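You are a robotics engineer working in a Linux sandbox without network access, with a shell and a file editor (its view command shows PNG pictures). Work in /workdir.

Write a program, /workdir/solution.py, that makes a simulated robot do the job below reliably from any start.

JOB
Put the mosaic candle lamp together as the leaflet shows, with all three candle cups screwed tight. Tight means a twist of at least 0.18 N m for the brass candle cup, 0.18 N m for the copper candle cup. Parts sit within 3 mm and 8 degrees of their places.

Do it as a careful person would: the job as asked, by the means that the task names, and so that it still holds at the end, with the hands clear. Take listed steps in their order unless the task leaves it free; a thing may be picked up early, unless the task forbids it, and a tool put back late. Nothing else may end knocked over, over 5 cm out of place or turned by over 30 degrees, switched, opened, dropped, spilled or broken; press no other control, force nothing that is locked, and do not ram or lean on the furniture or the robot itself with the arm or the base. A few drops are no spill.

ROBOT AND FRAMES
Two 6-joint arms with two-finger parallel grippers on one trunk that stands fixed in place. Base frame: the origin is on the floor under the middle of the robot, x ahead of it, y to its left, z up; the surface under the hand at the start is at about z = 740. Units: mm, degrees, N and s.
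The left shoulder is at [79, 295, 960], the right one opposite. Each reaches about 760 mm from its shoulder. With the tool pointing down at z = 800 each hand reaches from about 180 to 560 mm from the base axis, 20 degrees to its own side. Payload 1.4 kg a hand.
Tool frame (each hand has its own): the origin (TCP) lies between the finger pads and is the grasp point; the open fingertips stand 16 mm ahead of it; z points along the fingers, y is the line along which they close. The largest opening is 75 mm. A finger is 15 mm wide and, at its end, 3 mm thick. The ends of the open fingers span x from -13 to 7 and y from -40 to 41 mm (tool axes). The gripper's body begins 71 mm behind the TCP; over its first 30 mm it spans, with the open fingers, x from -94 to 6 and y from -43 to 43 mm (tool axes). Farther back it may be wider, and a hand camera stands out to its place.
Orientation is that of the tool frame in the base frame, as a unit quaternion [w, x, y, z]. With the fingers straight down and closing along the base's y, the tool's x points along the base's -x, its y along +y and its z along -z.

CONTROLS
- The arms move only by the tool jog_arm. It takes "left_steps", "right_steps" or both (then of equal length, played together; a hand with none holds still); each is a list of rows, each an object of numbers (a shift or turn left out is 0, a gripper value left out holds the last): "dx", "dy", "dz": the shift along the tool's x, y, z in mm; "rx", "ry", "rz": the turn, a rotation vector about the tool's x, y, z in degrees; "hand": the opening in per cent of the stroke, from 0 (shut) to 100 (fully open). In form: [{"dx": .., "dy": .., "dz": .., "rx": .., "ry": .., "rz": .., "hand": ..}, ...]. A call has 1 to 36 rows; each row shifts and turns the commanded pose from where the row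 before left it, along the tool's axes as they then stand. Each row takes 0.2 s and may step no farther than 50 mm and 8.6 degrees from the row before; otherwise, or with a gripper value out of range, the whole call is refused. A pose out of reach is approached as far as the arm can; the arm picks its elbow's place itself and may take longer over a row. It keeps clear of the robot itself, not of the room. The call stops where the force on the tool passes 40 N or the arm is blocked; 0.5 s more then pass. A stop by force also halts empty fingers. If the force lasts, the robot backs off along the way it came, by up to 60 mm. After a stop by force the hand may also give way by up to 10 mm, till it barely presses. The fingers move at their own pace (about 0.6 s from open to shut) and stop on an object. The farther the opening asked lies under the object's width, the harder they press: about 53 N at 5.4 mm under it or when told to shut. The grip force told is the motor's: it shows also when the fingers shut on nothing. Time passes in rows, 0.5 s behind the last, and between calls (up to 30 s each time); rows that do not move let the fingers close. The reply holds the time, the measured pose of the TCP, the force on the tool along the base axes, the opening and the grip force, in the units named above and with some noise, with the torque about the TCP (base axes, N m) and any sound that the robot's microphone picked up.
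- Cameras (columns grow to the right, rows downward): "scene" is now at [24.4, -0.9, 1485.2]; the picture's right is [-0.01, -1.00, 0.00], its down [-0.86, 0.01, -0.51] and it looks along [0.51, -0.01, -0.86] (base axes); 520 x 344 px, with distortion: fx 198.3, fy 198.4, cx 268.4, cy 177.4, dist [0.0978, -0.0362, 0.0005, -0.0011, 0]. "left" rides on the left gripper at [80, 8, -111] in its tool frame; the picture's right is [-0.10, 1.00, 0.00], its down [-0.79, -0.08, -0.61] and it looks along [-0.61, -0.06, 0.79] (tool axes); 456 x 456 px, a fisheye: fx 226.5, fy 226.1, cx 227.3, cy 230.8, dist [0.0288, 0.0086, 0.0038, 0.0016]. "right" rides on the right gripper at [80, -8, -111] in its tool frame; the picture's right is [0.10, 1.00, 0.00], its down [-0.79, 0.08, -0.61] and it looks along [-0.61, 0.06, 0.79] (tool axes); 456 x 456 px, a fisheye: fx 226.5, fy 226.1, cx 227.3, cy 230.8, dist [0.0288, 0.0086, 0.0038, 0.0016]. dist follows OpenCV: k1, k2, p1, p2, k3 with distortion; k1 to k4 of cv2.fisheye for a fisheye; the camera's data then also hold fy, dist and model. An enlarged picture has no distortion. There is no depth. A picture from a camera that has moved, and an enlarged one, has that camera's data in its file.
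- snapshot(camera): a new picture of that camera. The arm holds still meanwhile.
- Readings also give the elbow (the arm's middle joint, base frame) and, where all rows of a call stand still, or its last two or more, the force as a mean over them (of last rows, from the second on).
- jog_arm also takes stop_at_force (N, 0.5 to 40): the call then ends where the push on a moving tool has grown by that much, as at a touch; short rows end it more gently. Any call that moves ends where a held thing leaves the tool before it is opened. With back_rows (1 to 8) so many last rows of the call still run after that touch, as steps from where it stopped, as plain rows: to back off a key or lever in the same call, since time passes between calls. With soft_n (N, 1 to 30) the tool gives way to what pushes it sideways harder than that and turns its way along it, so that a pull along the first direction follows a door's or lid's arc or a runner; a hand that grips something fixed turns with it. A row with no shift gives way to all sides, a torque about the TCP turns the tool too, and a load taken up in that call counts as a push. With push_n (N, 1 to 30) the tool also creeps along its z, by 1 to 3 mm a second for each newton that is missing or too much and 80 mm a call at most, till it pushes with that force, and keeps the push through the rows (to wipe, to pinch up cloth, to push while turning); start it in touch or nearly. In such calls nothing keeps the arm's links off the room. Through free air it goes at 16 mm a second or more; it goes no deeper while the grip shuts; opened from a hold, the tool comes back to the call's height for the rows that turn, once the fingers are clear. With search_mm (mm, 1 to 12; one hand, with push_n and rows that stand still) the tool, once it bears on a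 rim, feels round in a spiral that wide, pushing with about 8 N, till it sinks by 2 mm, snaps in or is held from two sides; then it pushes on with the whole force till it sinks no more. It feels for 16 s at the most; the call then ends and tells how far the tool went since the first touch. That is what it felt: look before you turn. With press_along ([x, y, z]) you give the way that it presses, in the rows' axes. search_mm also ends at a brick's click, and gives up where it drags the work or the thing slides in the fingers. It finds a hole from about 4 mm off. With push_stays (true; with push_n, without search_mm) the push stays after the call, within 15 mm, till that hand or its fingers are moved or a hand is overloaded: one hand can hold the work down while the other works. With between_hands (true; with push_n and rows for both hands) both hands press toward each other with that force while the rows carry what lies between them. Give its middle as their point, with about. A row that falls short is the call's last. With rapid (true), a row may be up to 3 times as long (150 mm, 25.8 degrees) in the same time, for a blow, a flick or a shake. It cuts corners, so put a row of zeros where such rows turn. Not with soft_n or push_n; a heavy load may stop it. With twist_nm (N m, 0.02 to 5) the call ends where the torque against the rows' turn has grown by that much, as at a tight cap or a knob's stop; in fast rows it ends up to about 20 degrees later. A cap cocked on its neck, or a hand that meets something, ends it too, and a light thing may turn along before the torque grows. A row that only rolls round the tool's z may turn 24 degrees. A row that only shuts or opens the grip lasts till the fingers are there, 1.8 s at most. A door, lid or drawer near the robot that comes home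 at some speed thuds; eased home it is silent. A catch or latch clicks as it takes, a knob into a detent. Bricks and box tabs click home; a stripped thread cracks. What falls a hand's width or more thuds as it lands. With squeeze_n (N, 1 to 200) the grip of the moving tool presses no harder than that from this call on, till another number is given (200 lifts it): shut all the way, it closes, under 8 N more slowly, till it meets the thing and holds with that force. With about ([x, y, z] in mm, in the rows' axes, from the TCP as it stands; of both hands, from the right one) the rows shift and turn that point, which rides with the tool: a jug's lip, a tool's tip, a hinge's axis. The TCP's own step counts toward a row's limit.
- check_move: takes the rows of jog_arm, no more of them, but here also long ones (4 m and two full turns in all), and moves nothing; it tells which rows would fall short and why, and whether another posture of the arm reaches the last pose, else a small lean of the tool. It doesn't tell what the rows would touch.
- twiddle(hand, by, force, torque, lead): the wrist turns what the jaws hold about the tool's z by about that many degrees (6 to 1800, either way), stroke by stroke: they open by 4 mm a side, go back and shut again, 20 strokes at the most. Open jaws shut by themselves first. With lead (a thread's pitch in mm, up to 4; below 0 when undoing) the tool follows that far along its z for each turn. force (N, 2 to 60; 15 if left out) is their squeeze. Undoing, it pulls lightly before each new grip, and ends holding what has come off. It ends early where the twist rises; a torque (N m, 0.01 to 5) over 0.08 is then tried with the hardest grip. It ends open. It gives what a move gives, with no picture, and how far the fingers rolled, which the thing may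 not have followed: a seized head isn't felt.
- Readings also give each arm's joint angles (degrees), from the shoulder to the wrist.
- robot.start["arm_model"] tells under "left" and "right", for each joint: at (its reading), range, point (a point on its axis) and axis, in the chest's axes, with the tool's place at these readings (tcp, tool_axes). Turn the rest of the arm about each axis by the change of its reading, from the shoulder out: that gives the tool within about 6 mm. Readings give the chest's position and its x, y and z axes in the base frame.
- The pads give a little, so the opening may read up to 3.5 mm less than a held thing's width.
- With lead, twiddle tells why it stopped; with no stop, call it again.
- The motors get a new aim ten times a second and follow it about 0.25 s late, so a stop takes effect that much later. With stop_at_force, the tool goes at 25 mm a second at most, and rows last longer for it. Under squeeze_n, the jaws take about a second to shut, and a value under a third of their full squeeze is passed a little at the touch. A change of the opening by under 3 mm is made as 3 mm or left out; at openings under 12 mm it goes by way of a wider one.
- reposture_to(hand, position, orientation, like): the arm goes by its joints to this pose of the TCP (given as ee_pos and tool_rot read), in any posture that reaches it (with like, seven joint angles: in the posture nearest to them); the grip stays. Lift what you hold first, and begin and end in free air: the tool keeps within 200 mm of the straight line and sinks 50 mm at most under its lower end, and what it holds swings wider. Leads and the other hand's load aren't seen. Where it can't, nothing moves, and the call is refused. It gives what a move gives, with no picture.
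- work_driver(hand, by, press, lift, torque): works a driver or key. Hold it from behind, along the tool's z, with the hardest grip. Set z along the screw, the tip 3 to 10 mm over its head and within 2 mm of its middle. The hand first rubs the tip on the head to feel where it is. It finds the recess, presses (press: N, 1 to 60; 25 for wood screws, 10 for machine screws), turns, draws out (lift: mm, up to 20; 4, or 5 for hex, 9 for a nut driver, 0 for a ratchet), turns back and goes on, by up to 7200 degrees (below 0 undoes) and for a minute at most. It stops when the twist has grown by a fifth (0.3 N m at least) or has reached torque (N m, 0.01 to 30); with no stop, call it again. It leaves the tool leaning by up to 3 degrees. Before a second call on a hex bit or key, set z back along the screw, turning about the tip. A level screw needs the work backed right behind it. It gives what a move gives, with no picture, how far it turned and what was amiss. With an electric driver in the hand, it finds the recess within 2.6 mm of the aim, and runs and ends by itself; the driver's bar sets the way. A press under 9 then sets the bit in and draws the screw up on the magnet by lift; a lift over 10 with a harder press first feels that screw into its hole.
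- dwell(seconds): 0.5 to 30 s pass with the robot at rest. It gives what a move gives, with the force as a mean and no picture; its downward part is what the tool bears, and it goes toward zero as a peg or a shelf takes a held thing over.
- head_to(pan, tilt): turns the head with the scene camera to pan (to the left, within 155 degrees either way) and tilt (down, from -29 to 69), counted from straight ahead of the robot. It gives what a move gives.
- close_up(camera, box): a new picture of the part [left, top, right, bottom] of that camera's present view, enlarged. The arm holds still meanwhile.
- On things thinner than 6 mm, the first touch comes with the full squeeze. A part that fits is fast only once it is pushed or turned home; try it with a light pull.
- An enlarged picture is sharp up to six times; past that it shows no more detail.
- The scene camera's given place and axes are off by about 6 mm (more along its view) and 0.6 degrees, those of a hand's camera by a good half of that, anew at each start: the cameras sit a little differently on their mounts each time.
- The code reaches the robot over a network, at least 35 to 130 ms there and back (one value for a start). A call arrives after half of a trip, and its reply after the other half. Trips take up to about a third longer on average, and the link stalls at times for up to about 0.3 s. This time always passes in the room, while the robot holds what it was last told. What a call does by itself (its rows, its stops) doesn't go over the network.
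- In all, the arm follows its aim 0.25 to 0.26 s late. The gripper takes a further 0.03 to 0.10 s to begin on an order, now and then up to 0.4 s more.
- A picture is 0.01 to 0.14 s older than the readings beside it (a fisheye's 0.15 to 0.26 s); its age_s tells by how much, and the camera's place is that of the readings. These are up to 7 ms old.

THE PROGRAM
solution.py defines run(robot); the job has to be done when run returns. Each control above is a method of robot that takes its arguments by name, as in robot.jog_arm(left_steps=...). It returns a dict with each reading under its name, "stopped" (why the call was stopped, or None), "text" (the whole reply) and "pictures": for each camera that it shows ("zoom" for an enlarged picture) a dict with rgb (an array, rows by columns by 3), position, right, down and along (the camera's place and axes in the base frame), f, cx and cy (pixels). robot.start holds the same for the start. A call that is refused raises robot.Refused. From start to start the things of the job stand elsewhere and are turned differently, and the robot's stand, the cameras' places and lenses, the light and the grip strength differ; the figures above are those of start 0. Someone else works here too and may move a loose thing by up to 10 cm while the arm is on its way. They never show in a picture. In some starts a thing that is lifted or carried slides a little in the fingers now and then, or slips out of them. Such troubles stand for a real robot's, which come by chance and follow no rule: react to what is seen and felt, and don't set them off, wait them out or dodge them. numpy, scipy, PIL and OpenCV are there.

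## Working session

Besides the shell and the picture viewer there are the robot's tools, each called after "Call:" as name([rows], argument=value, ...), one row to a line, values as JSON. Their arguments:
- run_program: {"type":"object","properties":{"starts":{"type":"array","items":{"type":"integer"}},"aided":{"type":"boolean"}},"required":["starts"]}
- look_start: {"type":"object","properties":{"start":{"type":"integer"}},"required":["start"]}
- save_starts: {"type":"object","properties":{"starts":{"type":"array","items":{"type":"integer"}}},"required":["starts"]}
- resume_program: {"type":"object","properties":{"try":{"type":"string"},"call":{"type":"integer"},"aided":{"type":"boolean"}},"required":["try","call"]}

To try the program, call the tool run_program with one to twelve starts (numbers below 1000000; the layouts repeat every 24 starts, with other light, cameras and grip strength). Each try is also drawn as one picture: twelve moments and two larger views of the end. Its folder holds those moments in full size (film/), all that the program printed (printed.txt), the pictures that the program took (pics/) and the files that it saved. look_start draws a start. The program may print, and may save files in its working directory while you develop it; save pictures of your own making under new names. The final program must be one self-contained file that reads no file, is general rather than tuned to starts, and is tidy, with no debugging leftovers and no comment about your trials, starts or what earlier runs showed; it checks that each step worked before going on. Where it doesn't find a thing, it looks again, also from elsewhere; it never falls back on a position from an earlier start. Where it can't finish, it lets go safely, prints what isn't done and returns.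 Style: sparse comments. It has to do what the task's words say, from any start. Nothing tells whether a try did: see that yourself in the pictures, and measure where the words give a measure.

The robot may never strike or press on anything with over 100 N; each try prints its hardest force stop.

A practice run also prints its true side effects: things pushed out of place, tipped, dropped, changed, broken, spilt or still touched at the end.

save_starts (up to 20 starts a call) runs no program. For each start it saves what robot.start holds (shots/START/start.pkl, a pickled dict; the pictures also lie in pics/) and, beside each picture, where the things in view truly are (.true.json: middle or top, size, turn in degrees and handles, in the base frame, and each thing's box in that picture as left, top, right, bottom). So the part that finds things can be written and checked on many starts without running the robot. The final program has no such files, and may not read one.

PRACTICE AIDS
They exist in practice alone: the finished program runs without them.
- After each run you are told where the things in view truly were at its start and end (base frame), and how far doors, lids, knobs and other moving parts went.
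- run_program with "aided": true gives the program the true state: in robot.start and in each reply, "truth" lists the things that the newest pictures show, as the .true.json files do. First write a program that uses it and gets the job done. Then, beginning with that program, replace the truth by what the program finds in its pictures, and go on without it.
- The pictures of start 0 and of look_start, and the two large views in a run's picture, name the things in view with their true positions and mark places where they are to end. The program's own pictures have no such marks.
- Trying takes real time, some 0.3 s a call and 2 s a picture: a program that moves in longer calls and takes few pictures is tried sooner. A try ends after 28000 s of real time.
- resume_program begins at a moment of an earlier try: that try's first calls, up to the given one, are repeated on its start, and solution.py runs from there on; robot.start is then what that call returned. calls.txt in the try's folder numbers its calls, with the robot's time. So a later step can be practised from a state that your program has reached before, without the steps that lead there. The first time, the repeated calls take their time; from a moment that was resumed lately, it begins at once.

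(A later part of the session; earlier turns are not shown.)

```bash
cd /workdir; cat src/85_hands.py src/90_job.py
```

```text
# ---------------------------------------------------------------- picking up, setting down and sliding

SQUEEZE = {"shade": 25, "candle": 15}
STUCK = 9  # N of pull: more than any one part weighs


def righted(tool, thing, goal):
    """The tool pose, near the planned one, that brings the held part to the goal."""
    T, axis = tool @ thing.seat, goal[:3, 2]
    if abs(axis[2]) < .9:
        axis = apply(spin(2, heading(T[:3, 2]) - heading(axis)), axis)
    turn = nudge(np.r_[np.zeros(3), swing(T[:3, 2], axis)], np.zeros(3))
    if thing.kind == "bar":
        turn = spin(2, wrap(heading(goal[:3, 0]) - heading((turn @ T)[:3, 0]), np.pi)) @ turn
    middle = [0, 0, HEIGHT[thing.kind] / 2]
    return pose(apply(goal, middle) - apply(turn @ T, middle)) @ turn @ tool


class Hands(Bench):
    def hover(self, arm, T, opening):
        """Goes to a pose from which the hand will work straight down, and notes the way back."""
        self.travel(arm, T, None if arm.load else opening)
        arm.way_out = T[2, 3], opening

    def go(self, arm, T):
        if arm.line(T, rest=2):
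            raise Trouble(f"the {arm.name} hand met something")
        arm.settle(T, 3, 2)

    def draw_up(self, arm, height):
        """Lifts the hand. A load that sticks to the lamp is lowered again and let go."""
        aim, count = arm.aim, int(height / 12) + 1 if arm.load and arm.load.raised else 1
        for _ in range(count):
            arm.shift(arm.tool, up(height / count) @ arm.tool, pace=14, rest=2)
            if arm.load and arm.load.raised and arm.push < -STUCK:
                arm.play(between(arm.aim, aim, np.linspace(0, 1, 9)), rest=2)
                self.lose(arm.load)
                self.let_go(arm)
                raise Trouble("a part sticks to the lamp")

    def rise(self, arm):
        height = arm.way_out[0] - arm.tool[2, 3]
        if height > 8:
            self.draw_up(arm, height)
        arm.way_out = 0, arm.way_out[1]

    def let_go(self, arm):
        arm.fingers(arm.way_out[1], rest=3)
        arm.load = None
        self.rise(arm)

    def roomy(self, thing, move, tool):
        rows = self.rows([thing], self.things)
        return effort(move.arm, tool[None], move.grip.opening, rows, [0, 25])[0] < NEVER

    def take(self, thing, move):
        """Closes the hand on a part."""
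        arm, grip, lift = move.arm, move.grip, lifts_for(thing.kind)[-1]
        thing.grips_tried[arm.name, grip.key] += 1
        self.use(arm)
        self.hover(arm, up(lift) @ thing.T @ move.hold, grip.opening)
        if (thing.lying or thing.strayed) and thing.kind not in ("foot", "bar") and not self.lies_as_thought(arm, thing):
            raise Trouble(f"the {thing} lies otherwise than it seemed")
        seen = self.sight(arm, thing)
        self.glance(arm, thing.middle)
        if not self.roomy(thing, move, thing.T @ move.hold):
            raise Trouble(f"there is less room round the {thing} than it seemed")
        above = thing.corners()[:, 2].max() + 24 - (seen @ move.hold)[2, 3]
        for height in [above] * int(above < lift - 15) + [10]:
            self.go(arm, up(height) @ seen @ move.hold)
            seen = self.sight(arm, thing)
        arm.settle(up(8) @ seen @ move.hold, 2)
        if arm.lower(seen @ move.hold, 4) > 5:
            raise Trouble(f"the hand does not get down to the {thing}")
        arm.slack = inv(arm.read) @ arm.aim
        arm.fingers(0, squeeze_n=SQUEEZE.get(thing.kind, 200), rest=4)
        if not grip.width - 7 < arm.gap < grip.width + (9 if thing.lying else 3):
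            thing.loosen(4)
            raise Trouble(f"the hand missed the {thing}")
        arm.width = arm.gap
        return seen

    def pick(self, thing, move):
        arm, seen = move.arm, self.take(thing, move)
        seat = inv(arm.tool) @ seen
        thing.carrier, thing.seat = arm, pose(-apply(seat, [0, 0, HEIGHT[thing.kind] / 2]) * EY) @ seat
        arm.load, arm.picked_at, arm.fumbles = thing, arm.tool, 0
        self.rise(arm)
        self.check_load(arm)

    def check_load(self, arm):
        thing = arm.load
        if not self.in_hand(arm):
            raise Trouble(f"the {thing} has slipped")

    def placing(self, thing, move, goal):
        place = righted(move.place, thing, goal)
        if not self.roomy(thing, move, up(2) @ place):
            raise Trouble(f"the {thing} sits badly in the hand")
        return place

    def set_down(self, thing, move):
        arm, goal = move.arm, move.goal
        self.hover(arm, up(100) @ self.placing(thing, move, goal), move.grip.opening)
        self.glance(arm, goal[:3, 3])
        self.check_load(arm)
        self.go(arm, up(18) @ self.placing(thing, move, goal))
        self.check_load(arm)
        place = self.placing(thing, move, goal)
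        arm.settle(up(14) @ place, 1.5)
        if arm.lower(up(-6) @ place) > 12:
            raise Trouble(f"something is in the way of the {thing}")
        seat = resting(thing.kind, min(PITCHES[thing.kind], key=lambda pitch: abs(pitch - lean(goal))))
        thing.put(pose(thing.middle) @ spin(2, heading(thing.T[:3, 0 if goal[2, 2] > .9 else 2])), seat)
        self.let_go(arm)
        self.sight(arm, thing)

    def back_off(self, arm):
        """Draws a hand up out of a step that has gone wrong, and sees whether it has lost its load."""
        if arm.load is None and arm.way_out[0]:
            self.let_go(arm)
        self.rise(arm)
        if arm.load:
            arm.fingers(0, rest=5)
        if arm.load and arm.gap < 4:
            self.lose(arm.load)
            arm.load = None

    def unload(self, arm):
        """Sets the load down at a free place or, failing that, by feel where it came from."""
        thing, arm.fumbles = arm.load, arm.fumbles + 1
        move = arm.fumbles < 3 and self.in_hand(arm) and self.carry(thing)
        if move:
            return self.set_down(thing, move)
        self.hover(arm, up(110) @ arm.picked_at, min(arm.gap + 14, STROKE))
        self.go(arm, up(50) @ arm.picked_at)
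        arm.lower(up(-4) @ arm.picked_at)
        self.lose(thing)
        self.let_go(arm)

    def slide(self, thing, move):
        """Drags a part over the table, and gives the jaws' gap. The hand bears most of the foot's weight, or it would tip."""
        self.take(thing, move)
        arm, at = move.arm, move.arm.tool
        seat, level, share = inv(at) @ thing.T, at[2, 3], 13 if thing is self.foot else 0
        path = [T for a, b in zip([at, *move.place], move.place) for T in between(a, b, [.5, 1])]
        try:
            for T in [at] * 5 + path + path[-1:] * 4:
                rise = arm.tool[2, 3] - level
                ease = np.clip((arm.push + share) / 2, -3, np.clip(6 - rise, 0, 4)) if share else -np.clip(rise - 1, 0, 2) * (arm.push < 3)
                start = between(up(level - at[2, 3]) @ at, up(-rise) @ arm.tool, .3)
                if arm.shift(start, up(level + ease - T[2, 3]) @ T, pace=7, rest=0) or arm.miss(T) > 60 or arm.gap < arm.width - 5:
                    raise Trouble(f"the {thing} does not slide")
                at = T
        finally:
            flat = pose(((arm.tool - at) @ seat)[:3, 3] * [1, 1, 0]) @ at
            for T in between(arm.aim, arm.reading_at(flat) @ arm.slack, np.linspace(.1, 1, 10)):
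                if arm.play([T]) or arm.push > 0:
                    break
            T, gap = arm.tool @ seat, arm.gap
            if thing is self.foot:
                T = T @ spin(2, wrap(heading(arm.tool[:3, 1]) - heading(T[:3, 0]), np.pi / 2))
            thing.put(T, doubt=4)
            self.let_go(arm)
        self.sight(arm, thing)
        return gap

    def push(self, thing, move):
        """Pushes a part aside with shut fingertips and backs out the same way; then it has to be found anew."""
        arm, middle, track = move.arm, thing.middle, []
        thing.grips_tried[arm.name, move.grip.key] += 1
        self.use(arm)
        self.hover(arm, up(100) @ move.place[0], 0)
        self.glance(arm, middle)
        self.go(arm, up(40) @ move.place[0])
        if self.look(arm, thing) is not None and norm(thing.middle - middle) > 6:
            raise Trouble(f"the {thing} is not quite where it seemed")
        try:
            for T in move.place:
                track.append(arm.tool)
                if arm.line(T, pace=7, rest=2) or arm.miss(T) > 25:
                    break
                arm.settle(T, 3, 1)
        finally:
            for T in track[::-1]:
                arm.line(T, pace=14)
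            self.lose(thing)
        raise Trouble(f"the {thing} has been pushed aside")


# ---------------------------------------------------------------- the job

TIGHT = .38  # N m over the wrist's own friction: twice what is asked, as the reading is rough
THREAD = 3.2  # how far over its seat a cup rests before it is turned


class Job(Hands):
    def __init__(self, rig):
        super().__init__(rig)
        self.bar = next(thing for thing in self.missing if thing.kind == "bar")
        self.stacks, self.done, self.slack_cup = {side: [] for side in (1, 0, -1)}, 0, None

    def fetch(self, thing, target=None, entry=None, keep_out=(), depth=0):
        """Gets a part into the right hand for the target, or else out of the way."""
        for _ in range(10):
            move = self.carry(thing, target, entry, keep_out)
            if move is None:
                blockers, space = self.crowding(thing)
                if blockers and depth < 3:
                    for other in blockers:
                        self.fetch(other, keep_out=[*keep_out, space], depth=depth + 1)
                elif depth < 4:
                    self.haul(thing, depth)
                else:
                    break
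            else:
                self.pick(thing, move)
                if move.final:
                    return move
                self.set_down(thing, move)
                if target is None:
                    return None
        raise Trouble(f"no way to move the {thing}")

    def haul(self, thing, depth=0):
        """Clears a way for a part, and slides or pushes it."""
        drag = {"foot": self.drag_foot, "bar": self.drag_bar, "pan": self.drag_pan}.get(thing.kind)
        for plan, act in [(drag, self.slide)] * bool(drag) + [(self.push_part, self.push)] * (thing is not self.foot):
            for _ in range(8):
                move, blockers, space = plan(thing)
                if move is None:
                    break
                if thing is self.foot:
                    self.site = move.goal
                    blockers += [other for other in self.trapped() if other not in blockers]
                if not blockers:
                    return act(thing, move)
                for other in blockers:
                    self.fetch(other, keep_out=[space], depth=depth + 1)
        raise Trouble(f"no way to slide the {thing}")

    def site_foot(self):
        """Brings the foot to where both arms reach the whole lamp."""
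        if self.foot in self.missing:
            self.stale = True
            raise Trouble("the foot is not to be seen")
        self.site = self.foot.T
        self.square_rod()
        for _ in range(3):
            on_flats = self.haul(self.foot) < 8.7
            self.square_rod(4 if on_flats else np.inf)
            if awkwardness(self.foot.T) < awkwardness(self.site) + 3:
                break
        self.site, self.foot.fitted = self.foot.T, True

    def anchor(self, side):
        return self.bar if side else self.foot

    def seat_for(self, side, z):
        """A place on the lamp, in its anchor's frame."""
        if side:
            return pose([np.sign(self.bar.T[1, 0]) * side * ARM_REACH, 0, z - self.bar.seat[2, 3]])
        return inv(self.foot.T) @ across(self.foot.T) @ up(z)

    def look_at_lamp(self, arm, side, top, tries=2):
        anchor = self.anchor(side)
        T = anchor.T @ self.seat_for(side, 0)
        low = [-34, -34, min(top - 30, 114 if side else 159)] if side or len(self.stacks[0]) > 3 else [-66, -66, 0]
        frame = np.vstack([apply(T, box_corners(low, np.abs(low))[::2]), apply(T, box_corners([-15, -15, top], [15, 15, top]))])
        return self.look(arm, anchor, self.stacks[side], frame, apply(T, [0, 0, top]), tries)

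    def inspect(self, arm, thing, side, z):
        """A part's pose as it is seen on the lamp, and that pose counted from its seat."""
        anchor, (low, high) = self.anchor(side), EXTENT[thing.kind]
        home, below = anchor.T @ self.seat_for(side, z), [each for each in (anchor, *self.stacks[side]) if each is not thing]
        view = arm.close_up(apply(home, box_corners(np.minimum(low, -30) * [1, 1, .3] - 8, np.maximum(high, 30) + 8)))
        plays, doubt, rod = [HERE], (1.5, 1.5, 1, .003, .003, .002), anchor.T[:3, 3]
        if side:
            # The bar has play on the rod: it swings and see-saws.
            hinge, doubt = unit(np.cross(EZ, home[:3, 3] - rod)), (2, 2, 3, .02, .02, .02)
            plays = [nudge(np.r_[0, 0, 0, rad(dip * hinge + turn * EZ)], rod) for dip in (0, 2.5, 5) for turn in (0, -3, 3)]
        bases = [Fit([view], [(shape, play @ T) for each in below for shape, T in each.bodies], home[:3, 3], doubt, 7,
                     self.others(thing, *below), solids(thing.kind, play @ home)) for play in plays]
        best = np.argmax([base.match for base in bases])
        home = bases[best].M @ plays[best] @ home
        fit = max((Fit([view], solids(thing.kind, T), home[:3, 3], (2, 2, 3, .04, .04, .05), 4, self.others(thing))
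                   for T in (thing.T, *up(np.array([0, 5, 10, 16])) @ home)), key=lambda fit: fit.match)
        seen = fit.M @ fit.bodies[0][1]
        return (seen, inv(home) @ seen) if min(bases[best].match, fit.match) > .5 and fit.count > 35 else (None, None)

    def confirm(self, thing, side, z, arm=None):
        """Looks, from other places too if need be, whether a part sits where it belongs."""
        anchor, perch = self.anchor(side), None
        thing.carrier, thing.seat = anchor, self.seat_for(side, z)
        for yaws in [()] * bool(arm) + [(-15, 0, 15), (45, 60, 75), (-45, -60, -75)]:
            if yaws:
                arm = self.viewpoint(self.nearest_arms(thing), thing, yaws, [0, 15, 30], [90, 120, 150, 180])
            if arm:
                self.look_at_lamp(arm, side, z + HEIGHT[thing.kind])
                seen, off = self.inspect(arm, thing, side, z)
                if seen is not None:
                    if norm(off[:2, 3]) < 3.5 and off[2, 3] < 3.5 + THREAD * (thing.kind == "cup") and lean(off) < 7:
                        return self.enrol(thing, side, z, seen)
                    perch = seen
        if perch is None:
            self.lose(thing)
        else:
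            thing.lay(perch)
            thing.bound_for = side, z
        raise Trouble(f"the {thing} is not in its place")

    def enrol(self, thing, side, z, seen):
        thing.fitted, thing.bound_for = True, None
        if thing is self.bar:
            thing.put(seen, up(z), 1.5)
        else:
            self.stacks[side].append(thing)
        if thing.kind == "cup":
            self.slack_cup = thing
        else:
            self.done += 1

    def aside(self, arm, tool, points):
        """The pose nearest to the given one from which the load does not hide the points."""
        view, rows = arm.blind_view(), self.rows()
        shifts = np.array([(x, y, 0) for x in range(-72, 73, 8) for y in range(-72, 73, 8)])
        for T in pose(shifts[np.argsort(norm(shifts, axis=1))]) @ tool:
            X = apply(arm.tool @ inv(T), points)
            if (view.shows(X).all() and not any(hides(shape, apply(inv(P), X), apply(inv(P), view.eye)).any() for shape, P in arm.load.bodies)
                    and effort(arm, T[None], arm.gap, rows, [0])[0] < NEVER
                    and clearance(carried(SKIN[arm.load.kind], T[None] @ arm.load.seat), rows)[0] > 4):
                return T
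        return tool

    def seek(self, arm):
        """Feels round for the hole, and follows it down."""
        down = -arm.read[2, :3]
        arm.play([], rest=3, push_n=3, search_mm=4, press_along=[float(d) for d in down])

    def present(self, thing, move, side, z, top):
        """Brings the held part over its place."""
        arm, anchor, seat, entry = move.arm, self.anchor(side), self.seat_for(side, z), top - z
        mouth = apply(anchor.T @ seat @ up(entry), box_corners([-9, -9, -6], [9, 9, 0]))
        self.hover(arm, self.aside(arm, up(entry + 22) @ self.placing(thing, move, anchor.T @ seat), mouth), move.grip.opening)
        self.check_load(arm)
        anchor.loosen(1.5)
        if self.look_at_lamp(arm, side, top) is None:
            self.stale = True
            raise Trouble("the lamp is not where it was")
        self.go(arm, up(entry + 20) @ self.placing(thing, move, anchor.T @ seat))

    def line_up(self, thing, move, side, z, top):
        """Centres the held part just over the rod or stud; gives the tool's pose at which it would be home."""
        arm, anchor, seat = move.arm, self.anchor(side), self.seat_for(side, z)
        place = righted(move.place, thing, anchor.T @ seat)
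        for _ in range(3):
            arm.settle(up(top - z + 12) @ place, 1.5)
            seen = self.look_at_lamp(arm, side, top, 1)
            self.check_load(arm)
            home = (anchor.T if seen is None else seen) @ seat
            place = righted(move.place, thing, home)
            if norm((thing.T - home)[:2, 3]) < 1.5:
                break
        return place

    def thread_on(self, arm, place, entry):
        """Lowers a part over the rod or stud, or into its cup; tells whether it got home."""
        left = arm.lower(up(entry - 6) @ place, 2) + entry - 6
        for attempt in range(4):
            if left < entry - 3:
                left = arm.lower(up(-5) @ place, 4, .3) - 5
            elif attempt:
                break
            if arm.load is self.bar and 5 < left < 16:
                place, left = self.key_bar(arm, place, left)
            if left < 3 + .6 * attempt:
                return True
            self.seek(arm)
            left = (arm.tool - place)[2, 3]
        return False

    def key_bar(self, arm, place, rest):
        """Turns the bar to and fro on the rod's shoulder till its square hole takes."""
        for angle in rad([6, -6, 12, -12, 18, -18, 24, -24, 0]):
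            turned = nudge(np.r_[np.zeros(5), angle], self.foot.middle) @ place
            arm.settle(up(rest + 2) @ turned, 1.5, 3)
            left = arm.lower(up(-5) @ turned, 3, .3) - 5
            if left < rest - 3:
                self.rig.belief.x[self.foot.slot[2]] += angle
                break
        return turned, left

    def set_on_stud(self, arm, place, side, z):
        """Lowers a cup onto its thread. The bar tips under a push, so only a look tells whether it has entered."""
        arm.lower(up(1) @ place, 2)
        for attempt in range(2):
            if attempt:
                self.seek(arm)
            seen, off = self.inspect(arm, arm.load, side, z)
            if seen is not None and off[2, 3] < THREAD + 2.5 and norm(off[:2, 3]) < 2.5:
                return True
        return False

    def step(self, kind, colour, side, z, top):
        for thing in self.missing:
            if thing.bound_for == (side, z):
                thing.bound_for = None
                self.missing.remove(thing)
                self.things.append(thing)
                return self.confirm(thing, side, z)
        for thing in self.trapped() if kind == "bar" else ():
            self.fetch(thing)
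        choice = [thing for thing in self.loose() if (thing.kind, thing.colour) == (kind, colour)]
        if not choice:
            self.stale = True
            raise Trouble(f"no {colour} {kind} is to be seen")
        thing = max(choice, key=lambda thing: (thing.raised, side * thing.T[1, 3]))
        move = self.fetch(thing, self.anchor(side).T @ self.seat_for(side, z), top - z + 22)
        arm, thing.bound_for = move.arm, (side, z)
        self.present(thing, move, side, z, top)
        for _ in range(4):
            place = self.line_up(thing, move, side, z, top)
            if self.set_on_stud(arm, place, side, z) if kind == "cup" else self.thread_on(arm, place, top - z):
                break
            self.draw_up(arm, max(0, top - z + 12 - (arm.tool - place)[2, 3]))
        else:
            raise Trouble(f"the {thing} does not go on")
        thing.carrier, thing.seat, thing.bound_for = self.anchor(side), self.seat_for(side, z), None
        self.let_go(arm)
        self.confirm(thing, side, z, arm)

    def widest_stroke(self, cup):
        """The arm that can turn the cup farthest in one go, and the headings from and to which."""
        yaws, rows, best = np.arange(-176, 177, 4.0), self.rows([cup], self.lamp()), (0, None, 0, 0)
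        poses = cup.T @ up(28) @ spin(2, -heading(cup.T[:3, 0])) @ aimed(rad(yaws), 0)
        for arm in self.nearest_arms(cup):
            q, room = arm.solve(poses)
            free = (effort(arm, poses, 42, rows, [0, 35]) < NEVER) & (room > 3) & (np.abs(q[:, 5]) < Q_HIGH[5] - rad(8))
            for usable, run in itertools.groupby(zip(free, yaws), lambda each: each[0]):
                run = [yaw for _, yaw in run]
                if usable and run[-1] - run[0] > best[0] + 20:
                    best = run[-1] - run[0], arm, run[-1], run[0]
        if best[1] is None:
            raise Trouble(f"no room to turn the {cup}")
        return best[1:]

    def tighten(self, arm, T):
        """Twists with the hardest grip; tells whether the cup bore that, and how far the hand has turned."""
        arm.roll(T, 8, rest=3)
        idle, turned = arm.reading("ft_torque")[2], 8
        arm.fingers(0, squeeze_n=200, rest=4)
        while True:
            arm.roll(T @ spin(2, rad(turned)), 5, rest=3)
            torque, turned = arm.reading("ft_torque")[2] - idle, turned + 5
            if torque > TIGHT or torque < (turned - 13) * .008 or turned > 50:
                return torque > TIGHT, turned

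    def square_bar(self, arm, T):
        """Tightening swings the bar within its play; this swings it back by the cup at T, with a degree to spare for the centre cup."""
        rod = self.foot.T
        angle = np.clip(wrap(heading(rod[:3, 0]) - heading((T - rod)[:3, 3]), np.pi / 2) + rad(1), 0, rad(7))
        turn = nudge(np.r_[np.zeros(5), angle], rod[:3, 3])
        arm.fingers(0, squeeze_n=12, rest=4)
        arm.settle(turn @ T)
        self.bar.put(turn @ self.bar.T, self.bar.seat, 1.5)

    def screw(self, cup, side, z):
        """Runs a cup down with a light grip, which slips when it is home, and then tightens it."""
        arm, first, last = self.widest_stroke(cup)
        self.use(arm)
        self.hover(arm, pose(cup.T[:3, 3] + 63 * EZ) @ aimed(rad(first), 0), 42)
        tight, total = False, 0
        while total < 2600:
            self.anchor(side).loosen(2)
            self.look_at_lamp(arm, side, z + HEIGHT["cup"])
            seen, off = self.inspect(arm, cup, side, z)
            if seen is None:
                raise Trouble(f"the {cup} is not to be seen on its stud")
            T, turned = pose([*seen[:2, 3], TABLE + z + 28]) @ aimed(rad(first), 0), 0
            arm.settle(T, 2, 3)
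            if tight:
                if off[2, 3] > 2:
                    raise Trouble(f"the {cup} binds before it is home")
                if side < 0:
                    self.square_bar(arm, T)
                self.slack_cup, self.done = None, self.done + 1
                return self.let_go(arm)
            if off[2, 3] < .8 or total > 1000:
                tight, turned = self.tighten(arm, T)
            if not tight:
                arm.fingers(0, squeeze_n=12, rest=4)
                if arm.gap < 20 or arm.roll(T @ spin(2, rad(turned)), first - last - turned, 1.5):
                    raise Trouble(f"the {cup} does not turn")
                total, turned = total + first - last, first - last
            arm.fingers(42, rest=2)
            arm.roll(T @ spin(2, rad(turned)), -turned, -1.5 * (not tight), rest=2)
        raise Trouble(f"the {cup} does not get tight")

    def advance(self):
        for arm in self.rig.arms:
            self.back_off(arm)
        loaded = [arm for arm in self.rig.arms if arm.load]
        if self.stale:
            self.survey()
        elif loaded:
            self.unload(loaded[0])
        elif self.uncalibrated:
            self.calibrate(self.uncalibrated[0])
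            del self.uncalibrated[0]
            self.stale = self.stale or bool(self.missing and not self.uncalibrated)
        elif not self.foot.fitted:
            self.site_foot()
        elif self.slack_cup:
            self.screw(self.slack_cup, *STEPS[self.done][2:4])
        else:
            self.step(*STEPS[self.done])

    def assemble(self):
        """Works through the leaflet; whatever goes wrong is tidied up, looked at anew and tried again."""
        setbacks = collections.Counter()
        while self.done < len(STEPS):
            try:
                self.advance()
            except MISHAPS:
                stage = self.done, self.foot.fitted
                setbacks[stage] += 1
                if setbacks[stage] > 15:
                    raise

    def withdraw(self):
        for arm in self.rig.arms * 3:
            with contextlib.suppress(*MISHAPS):
                self.back_off(arm)
                if arm.load:
                    self.unload(arm)
                self.park(arm)


def run(robot):
    job = Job(Rig(robot))
    try:
        job.assemble()
        print("The lamp is put together and its three cups are tight.")
    except MISHAPS as trouble:
        print(f"Stopped: {trouble}. Not done:", ", ".join(f"{colour} {kind}" for kind, colour, *_ in STEPS[job.done:]))
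    job.withdraw()
```

```bash
cd /workdir; cat src/80_bench.py src/60_things.py
```

```text
# ---------------------------------------------------------------- keeping track of the things

FAIR_MATCH, GOOD_MATCH = .38, .55
BERTH = [0, 0, 0, 0, 0, 20, 0, 20]  # widens blocks for a hand that only looks
PLATFORM = (Block((-100, -436, 845), (163, 436, 862)), HERE)
# Poses from which the left hand may look for parts that the head does not see: x, y, heading, tilt.
LOOKOUTS = list(itertools.product((260, 340, 460, 600), (130, 330, 530), (-80, -40, 0, 40, 80), (-20, 0, 30)))


class Bench(Planner):
    """Moves the arms about in free air and keeps the places of the things up to date."""

    def __init__(self, rig):
        super().__init__(rig)
        self.missing = [Thing(rig.belief, *part) for part in PARTS]
        self.foot, self.top, self.alarms, self.stale = self.missing[0], None, [], True
        self.uncalibrated, self.lookouts_used = list(rig.arms), np.zeros((2, len(LOOKOUTS)))

    def others(self, *skip):
        groups = [solids("leaflet", T) for T in self.leaflets] + [thing.bodies for thing in self.things if thing not in skip]
        return sum(groups, [PLATFORM])

    def travel(self, arm, T, opening=None):
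        q, room = arm.solve(T)
        if room < -3:
            raise Trouble(f"the {arm.name} arm cannot reach there")
        if arm.sweep(self.route(arm, q, max(arm.gap, opening or 0)), opening=opening):
            raise Trouble(f"the {arm.name} arm met something")

    def park(self, arm):
        if arm.miss(parking(arm.side)) > 70:
            self.travel(arm, parking(arm.side))

    def use(self, arm):
        self.park(self.rig.arms[arm.side > 0])

    def lose(self, thing):
        self.things.remove(thing)
        self.missing.append(thing)
        thing.carrier, thing.fitted, thing.strayed, self.stale = None, False, True, True

    def gather(self, chart, region):
        """Looks for the missing parts in a chart."""
        wanted = [(thing.kind, thing.colour) for thing in self.missing]
        for part, base, seat, _ in find(chart, region, wanted, self.others()):
            thing = next(thing for thing in self.missing if (thing.kind, thing.colour) == part)
            thing.put(base, seat, 12)
            fit = Sighting([chart], thing, thing.bodies, thing.middle, self.others())
            if fit.match > .3 and fit.surprise < 2:
                fit.accept()
            self.missing.remove(thing)
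            self.things.append(thing)

    def survey(self):
        """Charts the table with the head camera, and with the hands' where that is not enough."""
        head = self.rig.head
        for arm in self.rig.arms:
            self.park(arm)
        wide = head.turn(0, 58)
        chart = Chart([head.close_up(apply(wide.T, np.array([[u - .3, v - .198, 1], [u + .3, v + .198, 1]]) * 800))
                       for v in (-.195, .185) for u in (-.575, 0, .575)])
        if self.top is None:
            self.top = chart.table_top()
            self.leaflets, self.rim = chart.leaflet(self.top), ConvexHull(on_table(*np.nonzero(self.top))[::7, :2]).equations
        for thing in self.loose() + [thing for thing in self.things if thing is self.foot and len(self.lamp()) < 2]:
            shown = chart.draw(thing.bodies) > 0
            if shown.any() and (chart.valid & (chart.draw(self.others(thing)) == 0))[shown].mean() > .6:
                fit = Sighting([chart], thing, thing.bodies, thing.middle, self.others(thing))
                if fit.match < .3 or chart.solid[shown].mean() < .5:
                    self.lose(thing)
        self.gather(chart, self.top)
        if self.missing and not self.uncalibrated:
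            self.scout(chart)
        self.stale = False

    def scout(self, chart):
        """Looks for missing parts with the hands' cameras, each time from where most comes into sight that has not been seen well."""
        cells, arms = np.s_[12::25, 12::25], self.rig.arms
        X = on_table(*np.indices(CHART_SIZE))[cells]
        need = 1.0 * ((X[..., :2] @ self.rim[:, :2].T + self.rim[:, 2]).max(-1) < 50)
        poses = np.array([[pose([x, arm.side * y, 990]) @ aimed(rad(arm.side * yaw), rad(tilt)) for x, y, yaw, tilt in LOOKOUTS] for arm in arms])
        sights = np.zeros(poses.shape[:2] + need.shape, bool)
        for a, arm in enumerate(arms):
            view = arm.blind_view()
            for k in np.flatnonzero(effort(arm, poses[a], STROKE, self.rows() + BERTH, [0]) < 5):
                M = arm.tool @ inv(poses[a, k])
                shown = view.shows(apply(M, X.reshape(-1, 3))).reshape(need.shape) & (norm(X - apply(inv(M), view.eye), axis=-1) < 520)
                sights[a, k] = morph(shown, cv2.MORPH_ERODE, disc(1))
        for _ in range(8):
            need[morph(chart.valid & (chart.draw(self.others()) == 0), cv2.MORPH_ERODE, disc(25))[cells]] /= 8
            gains = (sights * need).sum((2, 3)) / 2 ** self.lookouts_used
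            a, k = np.unravel_index(gains.argmax(), gains.shape)
            need[sights[a, k]] /= 2
            self.lookouts_used[a, k] += 1
            self.use(arms[a])
            self.travel(arms[a], poses[a, k])
            chart = Chart([arms[a].snapshot()])
            self.gather(chart, self.top | chart.table_top())
            if not self.missing:
                return

    def glance(self, arm, spot):
        """Makes sure that nothing unknown lies near the spot."""
        chart = Chart([arm.snapshot()])
        bare = self.top & chart.valid & ~morph(chart.draw(self.others()), cv2.MORPH_DILATE, disc(14))
        if 2 * (bare & chart.solid).sum() >= bare.sum():
            return
        X = on_table(*np.nonzero(morph(bare & chart.solid, cv2.MORPH_OPEN, disc(5))))
        near = norm(X[:, :2] - spot[:2], axis=1) < 170
        for alarm in self.alarms:
            near &= norm(X - alarm, axis=1) > 25
        if near.any():
            self.alarms += list(X[near][::max(1, near.sum() // 20)])
            self.stale = True
            raise Trouble("something has been moved")

    def look(self, arm, thing, riders=(), frame=None, pivot=None, tries=2):
        """Takes a close look at a thing and what rides on it, and gives its pose as seen."""
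        group = [thing, *riders]
        frame, pivot = (thing.corners(), thing.middle) if frame is None else (frame, pivot)
        turns = rad([0, -10, 10, -20, 20] if thing.lying else [0, -4, 4, -8, 8] if thing.kind == "bar" and not thing.fitted else [0])
        for attempt in range(tries):
            if attempt:
                thing.loosen(7)
            search = min(3 + 3 * np.sqrt(np.diag(thing.spread(arm.blind_view(), pivot)[1])[:3].max()), 32)
            view = arm.close_up((frame[:, None] + box_corners(-search, search)).reshape(-1, 3))
            bodies, others = [body for each in group for body in each.bodies], self.others(*group)
            fit = max((Sighting([view], thing, bodies, pivot, others, search, nudge(np.r_[np.zeros(5), turn], pivot)) for turn in turns),
                      key=lambda fit: fit.match - .01 * fit.surprise)
            if fit.match > (FAIR_MATCH if norm(fit.found[:3]) < 8 else GOOD_MATCH) and fit.count > 40 and fit.surprise < 5:
                return fit.accept()
        return None

    def sight(self, arm, thing):
        """As look, for a thing that has to be there."""
        seen = self.look(arm, thing)
        if seen is None:
            if not thing.fitted:
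                self.lose(thing)
            raise Trouble(f"the {thing} is not where it was")
        return seen

    def lies_as_thought(self, arm, thing):
        """Checks which way up a part lies, which the head does not show well, and puts that right."""
        kind, others, reversible = thing.kind, self.others(thing), thing.kind in ("ball", "column")

        def best(poses, margin, tilt):
            view = arm.close_up(thing.corners(margin))
            fits = [Fit([view], solids(kind, T), thing.middle, (4, 4, 1 + 8 * tilt, tilt, tilt, .2), 8, others) for T in poses]
            k = np.argmax([fit.match for fit in fits])
            return fits[k].match, fits[k].M @ poses[k]

        flipped = nudge(np.r_[np.zeros(5), np.pi], thing.middle) @ thing.T if thing.lying else thing.T @ up(HEIGHT[kind]) @ spin(0, np.pi)
        match, T = best([thing.T] if reversible else [thing.T, flipped], 8, .01)
        if match < .62:
            match, T = best([pose([*thing.middle[:2], TABLE]) @ spin(2, turn) @ resting(kind, pitch)
                             for pitch in range(0, 91 if reversible else 181, 15)
                             for turn in np.linspace(0, 2 * np.pi, int(22 * np.sin(rad(pitch))) + 1, endpoint=False)], 1.3 * HEIGHT[kind] + 10, .2)
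            match -= .13
        if match < .62 or T[:3, 2] @ thing.T[:3, 2] > .97:
            return True
        thing.lay(T)
        return False

    def in_hand(self, arm):
        """Measures how the load sits between the fingers; tells whether it was seen there."""
        thing, tool = arm.load, arm.tool
        axes, pads = np.kron(np.eye(2), tool[:3, :3]), apply(tool, [0, 0, 6])
        turns = [np.zeros(3), *(rad(a) * tool[:3, 1] for a in (-40, -20, 20, 40)), *(rad(a) * EZ for a in (-18, 18))]
        slips = [up(-drop) @ nudge(np.r_[0, 0, 0, turn], pads) for drop in (0, 15, 30) for turn in turns]
        for slide, guesses in ((3, slips[:1]), (10, slips)) if arm.gap > 4 else ():
            view = arm.close_up(np.vstack([apply(slip, thing.corners(slide + 2)) for slip in guesses[::len(turns)]]))
            doubt = axes @ np.diag(np.square([slide, 1.5, slide, slide / 100, slide / 50, slide / 100])) @ axes.T
            fit = max((Fit([view], solids(thing.kind, slip @ thing.T), pads, doubt, slide + 1) for slip in guesses),
                      key=lambda fit: fit.match * (fit.count > 40))
            if fit.match > GOOD_MATCH:
                thing.seat = inv(tool) @ fit.M @ fit.bodies[0][1]
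                return True
        return False

    def square_rod(self, doubt=np.inf):
        """Measures how the square part of the rod is turned; doubt is how many degrees the belief may be off."""
        foot, offs = self.foot, np.arange(-45, 45)
        turns, scores = heading(foot.T[:3, 0]) + rad(offs), -(offs / doubt) ** 2 / 20
        for arm, yaws in itertools.product(self.nearest_arms(foot), (range(-30, 31, 15), (-75, -60, 60, 75), (-120, -90, 90, 120))):
            if self.viewpoint([arm], foot, yaws, [15, 30, 45, 60], [120, 160, 200, 240]):
                seen = self.sight(arm, foot)
                scores += rod_scores(arm.close_up(apply(seen, box_corners([-12, -12, 82], [12, 12, 146]))), seen[:3, 3], turns)
                best = scores.argmax()
                self.rig.belief.reset(foot.slot[2:], turns[best], .01)
                if scores[best] > scores[np.abs(wrap(offs - offs[best], 90)) > 6].max() + .15:
                    return

    def nearest_arms(self, thing):
        return sorted(self.rig.arms, key=lambda arm: norm(thing.middle - shoulder(arm.side)))

    def viewpoint(self, arms, thing, yaws, tilts, heights):
        """Takes the first of the arms that can get there to a safe pose from which its camera shows the thing."""
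        poses = np.array([pose([*thing.middle[:2], thing.T[2, 3] + height]) @ spin(2, rad(yaw)) @ pose([back, 0, 0]) @ aimed(0, rad(tilt))
                          for yaw in yaws for tilt in tilts for height in heights
                          for back in [100 - (height + 100) * np.tan(rad(min(tilt + 25, 55)))]])
        for arm in arms:
            costs = effort(arm, poses, 60, self.rows() + BERTH, [0], 2)
            if costs.min() < NEVER:
                self.use(arm)
                self.travel(arm, poses[costs.argmin()], 60)
                return arm
        return None

    def calibrate(self, arm):
        """Looks at a few things from several postures, to learn how arm and camera are off."""
        marks = sorted((thing for thing in self.loose() if thing.kind not in ("cup", "bar")),
                       key=lambda thing: norm(thing.middle[:2] - [430, 250 * arm.side]))
        for yaw, tilt in ((0, 0), (-80, -22), (80, -22), (0, 45), (80, 20), (-80, 20)):
            if any(self.viewpoint([arm], mark, [yaw - 15, yaw, yaw + 15], [tilt], [150, 190]) for mark in marks[:4]):
                if not yaw and not tilt:
                    Fingers(arm).learn(arm)
                view = arm.blind_view()
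                shown = [thing for thing in marks if view.shows(thing.corners(10), 50).all()
                         and len(outline(view, thing.bodies, self.others(thing))) > .7 * len(outline(view, thing.bodies))]
                for thing in sorted(shown, key=lambda thing: norm(thing.middle - view.eye))[:3]:
                    if self.look(arm, thing) is None:
                        marks.remove(thing)
                        self.lose(thing)


# ---------------------------------------------------------------- things, and looking at them

PLAY = np.square([.8, .8, 1, *rad([.12, .12, .12])])


class Thing:
    """A part. Its seat is its pose on what carries it: an arm, another part, or else its own
    place (x, y, turn) on the table."""

    def __init__(self, belief, kind, colour):
        self.belief, self.kind, self.colour = belief, kind, colour
        self.slot, self.seat, self.carrier, self.fitted = belief.add(np.zeros(3), np.ones(3)), HERE, None, False
        self.bound_for, self.strayed, self.grips_tried = None, False, collections.Counter()

    def __str__(self):
        return f"{self.colour} {self.kind}"

    def put(self, base, seat=HERE, doubt=2):
        self.seat, self.carrier = seat, None
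        self.belief.reset(self.slot, [*base[:2, 3], heading(base[:3, 0])], 0)
        self.loosen(doubt)

    def lay(self, T):
        """Notes a pose just as it was seen."""
        base = pose([*apply(T, [0, 0, HEIGHT[self.kind] / 2])[:2], TABLE])
        self.put(base, inv(base) @ T)

    def loosen(self, doubt):
        turns = .02 if self.lying or self.kind == "bar" else .002 * (self.kind == "foot")
        self.belief.P[self.slot, self.slot] += np.square([doubt, doubt, doubt * turns])

    def model(self, x):
        return pose([x[0], x[1], TABLE]) @ spin(2, x[2]) @ self.seat

    @property
    def T(self):
        if self.carrier is None:
            return self.model(self.belief.x[self.slot])
        return (self.carrier.tool if isinstance(self.carrier, Arm) else self.carrier.T) @ self.seat

    @property
    def bodies(self):
        return solids(self.kind, self.T)

    @property
    def middle(self):
        return apply(self.T, [0, 0, HEIGHT[self.kind] / 2])

    @property
    def lying(self):
        return abs(self.T[2, 2]) < .9

    @property
    def raised(self):
        return self.T[2, 3] > TABLE + 45

    def corners(self, margin=0):
        low, high = EXTENT[self.kind]
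        return apply(self.T, box_corners(low - margin, high + margin))

    def spread(self, view, pivot):
        """How the thing's pose in the view depends on the belief, and how uncertain it is."""
        H = self.belief.slopes(self.slot, self.model, pivot) - self.belief.slopes(view.slot, view.model, pivot)
        return H, H @ self.belief.P @ H.T + np.diag(PLAY)


class Fingers(Thing):
    """An arm's own fingertips, which show how its camera sits."""

    def __init__(self, arm):
        self.belief, self.slot, self.carrier = arm.rig.belief, arm.slot, None
        self.model = functools.partial(true_tool, arm.side, arm.q)
        self.wires = [Wire((FINGERTIP + [0, arm.gap / 2, 0]) * [1, side, 1]) for side in (1, -1)]

    def learn(self, arm):
        view = arm.close_up(apply(self.T, np.vstack([wire.P for wire in self.wires]) * 1.15))
        view.screens = ()
        fit = Sighting([view], self, [(wire, self.T) for wire in self.wires], self.T[:3, 3], search=7)
        if fit.match > .5 and fit.surprise < 5:
            fit.accept()


class Sighting(Fit):
    """Fit of bodies that go with a thing to views taken from one place."""

    def __init__(self, views, thing, bodies, pivot, others=(), search=0, start=HERE):
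        for view in views:
            view.T = view.model(thing.belief.x[view.slot])
        self.thing, (self.H, self.spread) = thing, thing.spread(views[0], pivot)
        super().__init__(views, bodies, pivot, self.spread, search, others, start=start)
        self.found, self.left = twist(self.M, pivot), np.linalg.inv(self.info / 4 + self.prior)
        self.surprise = np.sqrt(self.found @ self.prior @ self.found)

    def accept(self):
        """Learns from the fit, and gives the thing's pose just as it was seen."""
        view, belief = self.views[0], self.thing.belief
        seen = inv(view.T) @ self.M @ self.thing.T
        belief.learn(self.H, self.spread, self.found, self.left)
        return view.model(belief.x[view.slot]) @ seen
```

```bash
cd /workdir; cat src/50_robot.py; cat dev/trace_.py; cat dev/ed.py
```

```text
# ---------------------------------------------------------------- arms and cameras

STROKE = 75.0


class Rig:
    """The link to the robot, with its newest readings."""

    def __init__(self, robot):
        self.robot, self.reply, self.belief = robot, robot.start, Belief()
        self.arms = [Arm(self, name) for name in SIDE]
        self.head = Head(self)

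    def call(self, name, **arguments):
        try:
            reply = getattr(self.robot, name)(**arguments)
        except self.robot.Refused as refusal:
            raise Trouble(f"{name} refused: {refusal}") from None
        if "left_ee_pos" in reply:
            self.reply = reply
            for arm in self.arms:
                arm.read = arm.bias @ arm.reported
        return reply


class Camera:
    """Takes pictures and places them where the camera is believed to be."""

    def view(self, picture):
        view = View(picture, screens=self.screens())
        view.slot, view.model = self.slot, self.model()
        view.T = view.model(self.rig.belief.x[self.slot])
        return view

    def blind_view(self):
        return self.view(self.sample)

    def snapshot(self, box=None):
        if box is None:
            picture = self.rig.call("snapshot", camera=self.name)["pictures"][self.name]
        else:
            picture = self.rig.call("close_up", camera=self.name, box=[int(b) for b in box])["pictures"]["zoom"]
        self.read = View(picture).T @ inv(self.mount)
        return self.view(picture)

    def close_up(self, points):
        wide = self.blind_view()
        U = wide.project(points)
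        half = np.clip(((U.max(0) - U.min(0)) / wide.size).max() / 2, 1 / 12, .36) * wide.size
        middle = np.clip((U.max(0) + U.min(0)) / 2, half + 1, wide.size - half - 1)
        return self.snapshot(np.r_[middle - half, middle + half])


class Head(Camera):
    def __init__(self, rig):
        self.rig, self.name, self.sample = rig, "scene", rig.reply["pictures"]["scene"]
        self.read, self.mount, self.slot = View(self.sample).T, HERE, rig.belief.add(np.zeros(6), SCENE_DOUBT)

    def model(self):
        read = self.read
        return lambda x: read @ nudge(x, np.zeros(3))

    def screens(self):
        return []

    def turn(self, pan, tilt):
        self.rig.call("head_to", pan=pan, tilt=tilt)
        self.rig.call("dwell", seconds=.5)
        return self.snapshot()


class Arm(Camera):
    def __init__(self, rig, name):
        self.rig, self.name, self.side, self.sample = rig, name, SIDE[name], rig.reply["pictures"][name]
        belief, camera = rig.belief, View(self.sample).T
        self.mount = pose(LENS * [1, self.side, 1], (inv(self.reported) @ camera)[:3, :3])
        self.read = self.aim = camera @ inv(self.mount)
        self.bias, self.slack, self.way_out = pose((self.read - self.reported)[:3, 3]), HERE, (0, STROKE)
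        self.load, self.width, self.picked_at, self.fumbles = None, 0, None, 0
        self.slot = belief.add(ARM_GUESS, ARM_DOUBT)
        # The readings are truest in the middle of the arm's own side of the table.
        middle = pose([430, 300 * self.side, 800]) @ DOWN
        q = joints(self.side, middle)[0]
        H = belief.slopes(self.slot, lambda x: true_tool(self.side, q, x), middle[:3, 3])[:3]
        belief.learn(H, H @ belief.P @ H.T + 9 * np.eye(3), (middle - true_tool(self.side, q, self.errors))[:3, 3], 0)

    def reading(self, key):
        return self.rig.reply[f"{self.name}_{key}"]

    @property
    def reported(self):
        return pose(self.reading("ee_pos"), Rotation.from_quat(np.roll(self.reading("tool_rot"), -1)).as_matrix())

    @property
    def q(self):
        return joints(self.side, self.read)[0]

    @property
    def gap(self):
        return self.reading("finger_gap")

    @property
    def push(self):
        return self.reading("wrist_force")[2]

    @property
    def errors(self):
        return self.rig.belief.x[self.slot]

    @property
    def tool(self):
        return true_tool(self.side, self.q, self.errors)

    def model(self):
        q = self.q
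        return lambda x: true_tool(self.side, q, x) @ nudge(x[14:], self.mount[:3, 3]) @ self.mount

    def screens(self):
        return gripper_screens(self.tool, self.gap)

    def solve(self, T):
        """Joint readings at which the tool truly stands at T, and the room left to the limits."""
        x = self.errors
        q, room = joints(self.side, inv(nudge(x[8:14], shoulder(self.side))) @ T, lambda q: droop(self.side, q, x))
        return q, room

    def reading_at(self, T):
        return frames(self.side, self.solve(T)[0])[6]

    def play(self, path, opening=None, rest=1, **options):
        """Commands these poses (as read) row by row; tells why it stopped early, if it did."""
        path = np.array([self.aim, *path])
        steps = inv(path[:-1]) @ path[1:]
        rows = [dict(zip(("dx", "dy", "dz", "rx", "ry", "rz"), map(float, [*s[:3, 3], *deg(rotvec(s))]))) for s in steps]
        rows += [{"dz": 0.0} for _ in range(rest)]
        if opening is not None:
            rows[0]["hand"] = float(np.clip(opening / STROKE, 0, 1) * 100)
        for first in range(0, len(rows), 36):
            stopped = self.rig.call("jog_arm", **{self.name + "_steps": rows[first:first + 36]}, **options)["stopped"]
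            if stopped:
                break
        self.aim = self.read if stopped or "push_n" in options else path[-1]
        return stopped

    def shift(self, start, end, pace=25, **options):
        """Moves the command along a straight line by as much as takes the tool from start to end."""
        count = int(max(norm((end - start)[:3, 3]) / pace, deg(norm(rotvec(inv(start) @ end))) / 7)) + 1
        path = self.reading_at(between(start, end, np.arange(count + 1) / count))
        return self.play(path[1:] @ inv(path[0]) @ self.aim, **options)

    def line(self, T, **options):
        return self.shift(self.tool, T, **options)

    def miss(self, T):
        d = inv(T) @ self.tool
        return norm(d[:3, 3]) + deg(norm(rotvec(d)))

    def settle(self, T, within=1.0, tries=5):
        for _ in range(tries):
            if self.miss(T) < within:
                break
            self.line(T)

    def lower(self, goal, step=3, steer=1.0):
        """Sinks to the goal, or till something bears the hand; tells how far above the goal it stays."""
        strain, sent = 0, 0
        while True:
            T = self.tool
            height = (T - goal)[2, 3]
            if height < .7:
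                return height
            drop = np.clip(height, 2, step if steer == 1 else np.clip(height / 4 - 2, step, 9))
            stopped = self.shift(T, up(-drop) @ between(T, up(height) @ goal, steer), rest=2)
            sent += drop
            strain = max(0, strain + drop - 1.3 * (T - self.tool)[2, 3]) * (sent > 6)
            if stopped or strain > np.interp(self.push, [2, 3, 8, 9, 14], [9, 3, 3, .5, -.1]):
                self.shift(T, up(0 if stopped else max(strain, self.push / 3)) @ T)
                return (self.tool - goal)[2, 3]

    def roll(self, T, by, sink=0, **options):
        """Turns the tool from T about its own z, by degrees."""
        share = np.linspace(0, 1, int(abs(by) / 8.3) + 2)
        q = self.solve(up(-sink * np.sqrt(share)) @ T @ spin(2, rad(by) * share))[0]
        return self.play(frames(self.side, q[1:] - q[0] + joints(self.side, self.aim)[0])[6], **options)

    def sweep(self, stations, **options):
        """Moves through these joint angles."""
        path, q = [], self.q
        for goal in stations:
            count = 1
            while True:
                poses = frames(self.side, np.linspace(q, goal, count + 1))[6]
                steps = inv(poses[:-1]) @ poses[1:]
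                if norm(steps[:, :3, 3], axis=1).max() < 36 and deg(norm(rotvec(steps), axis=1)).max() < 7.5:
                    break
                count += 1
            path, q = [*path, *poses[1:]], goal
        lag = between(inv(self.read) @ self.aim, HERE, np.minimum(np.arange(1, len(path) + 1) / 6, 1))
        stopped = self.play(np.array(path) @ lag, rest=3, **options)
        self.aim = between(self.aim, self.read, .3)
        return stopped

    def fingers(self, opening, **options):
        self.play([], opening, **options)
from exp import *
import lib
def wrap_method(cls,name,after):
    f=getattr(cls,name)
    def g(self,*a,**k):
        r=f(self,*a,**k);after(self,r,*a,**k);return r
    setattr(cls,name,g)
STATE=dict(n=0,tap=None,pics=True)
def calls(): return len(STATE['tap'].log)-1+STATE.get('base',0)
_init=Fit.__init__
def fit_init(self,views,bodies,pivot,prior,search=0,fixed=(),moving=(),start=HERE):
    _init(self,views,bodies,pivot,prior,search,fixed,moving,start)
    if isinstance(views[0],Chart): return
    fr=sys._getframe(1)
    while fr.f_code.co_name in('__init__','<listcomp>'): fr=fr.f_back
    who=fr.f_code.co_name;th=fr.f_locals.get('thing','')
    STATE['n']+=1;tag='%04d_%d_%s'%(calls(),STATE['n'],who)
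    say('  fit',tag,th,'m%.2f'%self.match,'n',self.count,'s%.0f'%search,tw(twist(self.M,self.pivot)))
    if STATE['pics'] and who!='square_rod':
        os.makedirs('fits',exist_ok=True)
        im=draw(views[0],moved(self.M,bodies),list(fixed)+moved(self.M,moving),sc=1.5);cv2.imwrite('fits/'+tag+'.jpg',im[...,::-1],[1,80])
Fit.__init__=fit_init
_lower=Arm.lower
def lower(self,goal,*a,**k):
    rec=[];sh=self.shift
    def shift(A,B,**o):
        z=self.tool[2,3];r=sh(A,B,**o);rec.append('%.1f/%.1f'%((A-B)[2,3],z-self.tool[2,3]));return r
    self.shift=shift
    try: r=_lower(self,goal,*a,**k)
    finally: del self.shift
    say('  lower',calls(),' '.join(rec),'left %.1f'%r,'miss',tw(twist(self.tool@inv(goal),goal[:3,3])),'F',self.reading('wrist_force'));return r
Arm.lower=lower
def tl(T): return '%d/%d'%(deg(heading(-T[:3,0])),-deg(np.arcsin(T[2,0])))
def truth_of(thing):
    tr=[t for t in STATE['tap'].truth or [] if kind_of(t['name'])==thing.kind]
    if not tr: return None
    t=min(tr,key=lambda t:norm(np.array(t['centre'])-thing.middle));return np.round(np.array(t['centre'])-thing.middle,1),t['yaw'],t['tilt']
def before(cls,name,fn):
    f=getattr(cls,name)
    def g(self,*a,**k):
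        fn(self,*a,**k);return f(self,*a,**k)
    setattr(cls,name,g)
before(Hands,'take',lambda s,t,m:say('TAKE',calls(),t,t.middle.round(),m.arm.name,tl(t.T@m.hold),'>',tl(m.place if m.place.ndim==2 else m.place[-1]),m.goal[:3,3].round(),'w',m.grip.width,'cost %.0f'%m.cost))
wrap_method(Hands,'take',lambda s,r,t,m:say('  took','gap',m.arm.gap,'truth',truth_of(t)))
wrap_method(Hands,'set_down',lambda s,r,t,m:say('  set',t,'truth',truth_of(t)))
wrap_method(Bench,'in_hand',lambda s,r,a:say('  seat',r,'gap',a.gap,'mid',apply(a.load.seat,[0,0,HEIGHT[a.load.kind]/2]),'lean %.1f'%lean(a.load.T)))
wrap_method(Bench,'survey',lambda s,r:say('SURVEY',calls(),len(s.things),'missing',[str(t) for t in s.missing]))
_ti=Trouble.__init__
Trouble.__init__=lambda s,*a:(_ti(s,*a),say('TROUBLE',calls(),*a))[0]
wrap_method(Job,'key_bar',lambda s,r,*a:say('  KEYED',calls(),r[1],deg(heading(s.foot.T[:3,0])),truth_of(s.foot)))
def checkpoint(job,name):
    rig=job.rig;tap=rig.robot;rig.robot=None;pickle.dump((job,calls()),open(f'state_{name}.pkl','wb'));rig.robot=tap;say('CHECKPOINT',name,'call',calls())
def begin(robot,path=None,pics=True):
    tap=STATE['tap']=Tap(robot);STATE['pics']=pics
    if path is None: return tap,None
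    job,STATE['base']=pickle.load(open(path,'rb'));job.rig.robot=tap;job.__dict__.setdefault('stale',False);[a.__dict__.setdefault('way_out',(0,75)) for a in job.rig.arms];return tap,job
def _seek(s,r,a): say('  seek',calls(),[l for l in s.rig.reply['text'].split('\n') if 'first touch' in l or 'felt' in l],'gap',a.gap)
wrap_method(Job,'seek',_seek)
wrap_method(Bench,'square_rod',lambda s,r,*a:say('  square',calls(),a,deg(heading(s.foot.T[:3,0])),truth_of(s.foot)))
def lamp_truth(job):
    tr=STATE['tap'].truth or [];f=[t for t in tr if 'foot' in t['name']]
    if f: say('  LAMP',f[0]['centre'],f[0]['yaw'],f[0]['tilt'],[(kind_of(t['name']),*np.round(np.array(t['centre'])-[*f[0]['centre'][:2],740],1).tolist(),t['tilt']) for t in tr if t['centre'][2]>775 and norm(np.array(t['centre'][:2])-f[0]['centre'][:2])<115 and t is not f[0]])
def _slide(s,t,m): STATE['mark']=len(STATE['tap'].log)
def _slid(s,r,t,m):
    h=m.arm.name;L=[r for n,a,r in STATE['tap'].log[STATE['mark']:] if n=='jog_arm' and r[h+'_grip_force']>5]
    if L:
        T0=tool_of(L[0],h);say('  slid',' | '.join('z%.0f t%.0f F%.0f,%.0f'%((tool_of(r,h)-T0)[2,3],lean(tool_of(r,h)@inv(T0)),np.hypot(*r[h+'_wrist_force'][:2]),r[h+'_wrist_force'][2]) for r in L[::2]),'goal',m.goal[:2,3],deg(heading(m.goal[:3,0])),'is',t.T[:2,3],truth_of(t))
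before(Hands,'slide',_slide);wrap_method(Hands,'slide',_slid)
def _insp(s,r,arm,t,side,z): say('  inspect',calls(),t,None if r[0] is None else (r[1][:3,3].round(1),round(float(lean(r[1])),1)))
wrap_method(Job,'inspect',_insp)
def _tight(s,r,arm,T):
    L=STATE['tap'].log[-(int(r[1]-8)//5+2):];say('  tighten',r,[x[2][arm.name+'_ft_torque'][2] for x in L],apply(inv(arm.tool),T[:3,3]).round(1))
wrap_method(Job,'tighten',_tight)
def _roll(s,r,T,by,*a,**k):
    if by>60: say('  stroke',by,'Mz',s.reading('ft_torque')[2],apply(inv(s.tool),T[:3,3]).round(1),'gap',s.gap,s.reading('grip_force'))
wrap_method(Arm,'roll',_roll)
_adv=Job.advance
def advance(job):
    import traceback
    try: _adv(job)
    except Trouble: raise
    except Exception: say('CRASH',traceback.format_exc());raise
    lamp_truth(job);name='%02d%s'%(job.done,'u%d'%len(job.uncalibrated) if not job.foot.fitted else 's' if job.slack_cup else '')
    say('TIME',job.rig.reply['time']);checkpoint(job,name)
Job.advance=advance
def finish(tap,job):
    try: job.assemble();say('DONE')
    except Trouble as t: say('GAVE UP',t)
    finally:
        try: job.withdraw();lamp_truth(job)
        finally: tap.save()
def sub(f,a,b):
    import glob
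    f=glob.glob('/workdir/src/%s*'%f)[0];s=open(f).read();assert s.count(a)==1,(f,a,s.count(a));open(f,'w').write(s.replace(a,b))
def between_(f,a,b,new):
    import glob
    f=glob.glob('/workdir/src/%s*'%f)[0];s=open(f).read();i=s.index(a);j=s.index(b,i);open(f,'w').write(s[:i]+new+s[j:])
```

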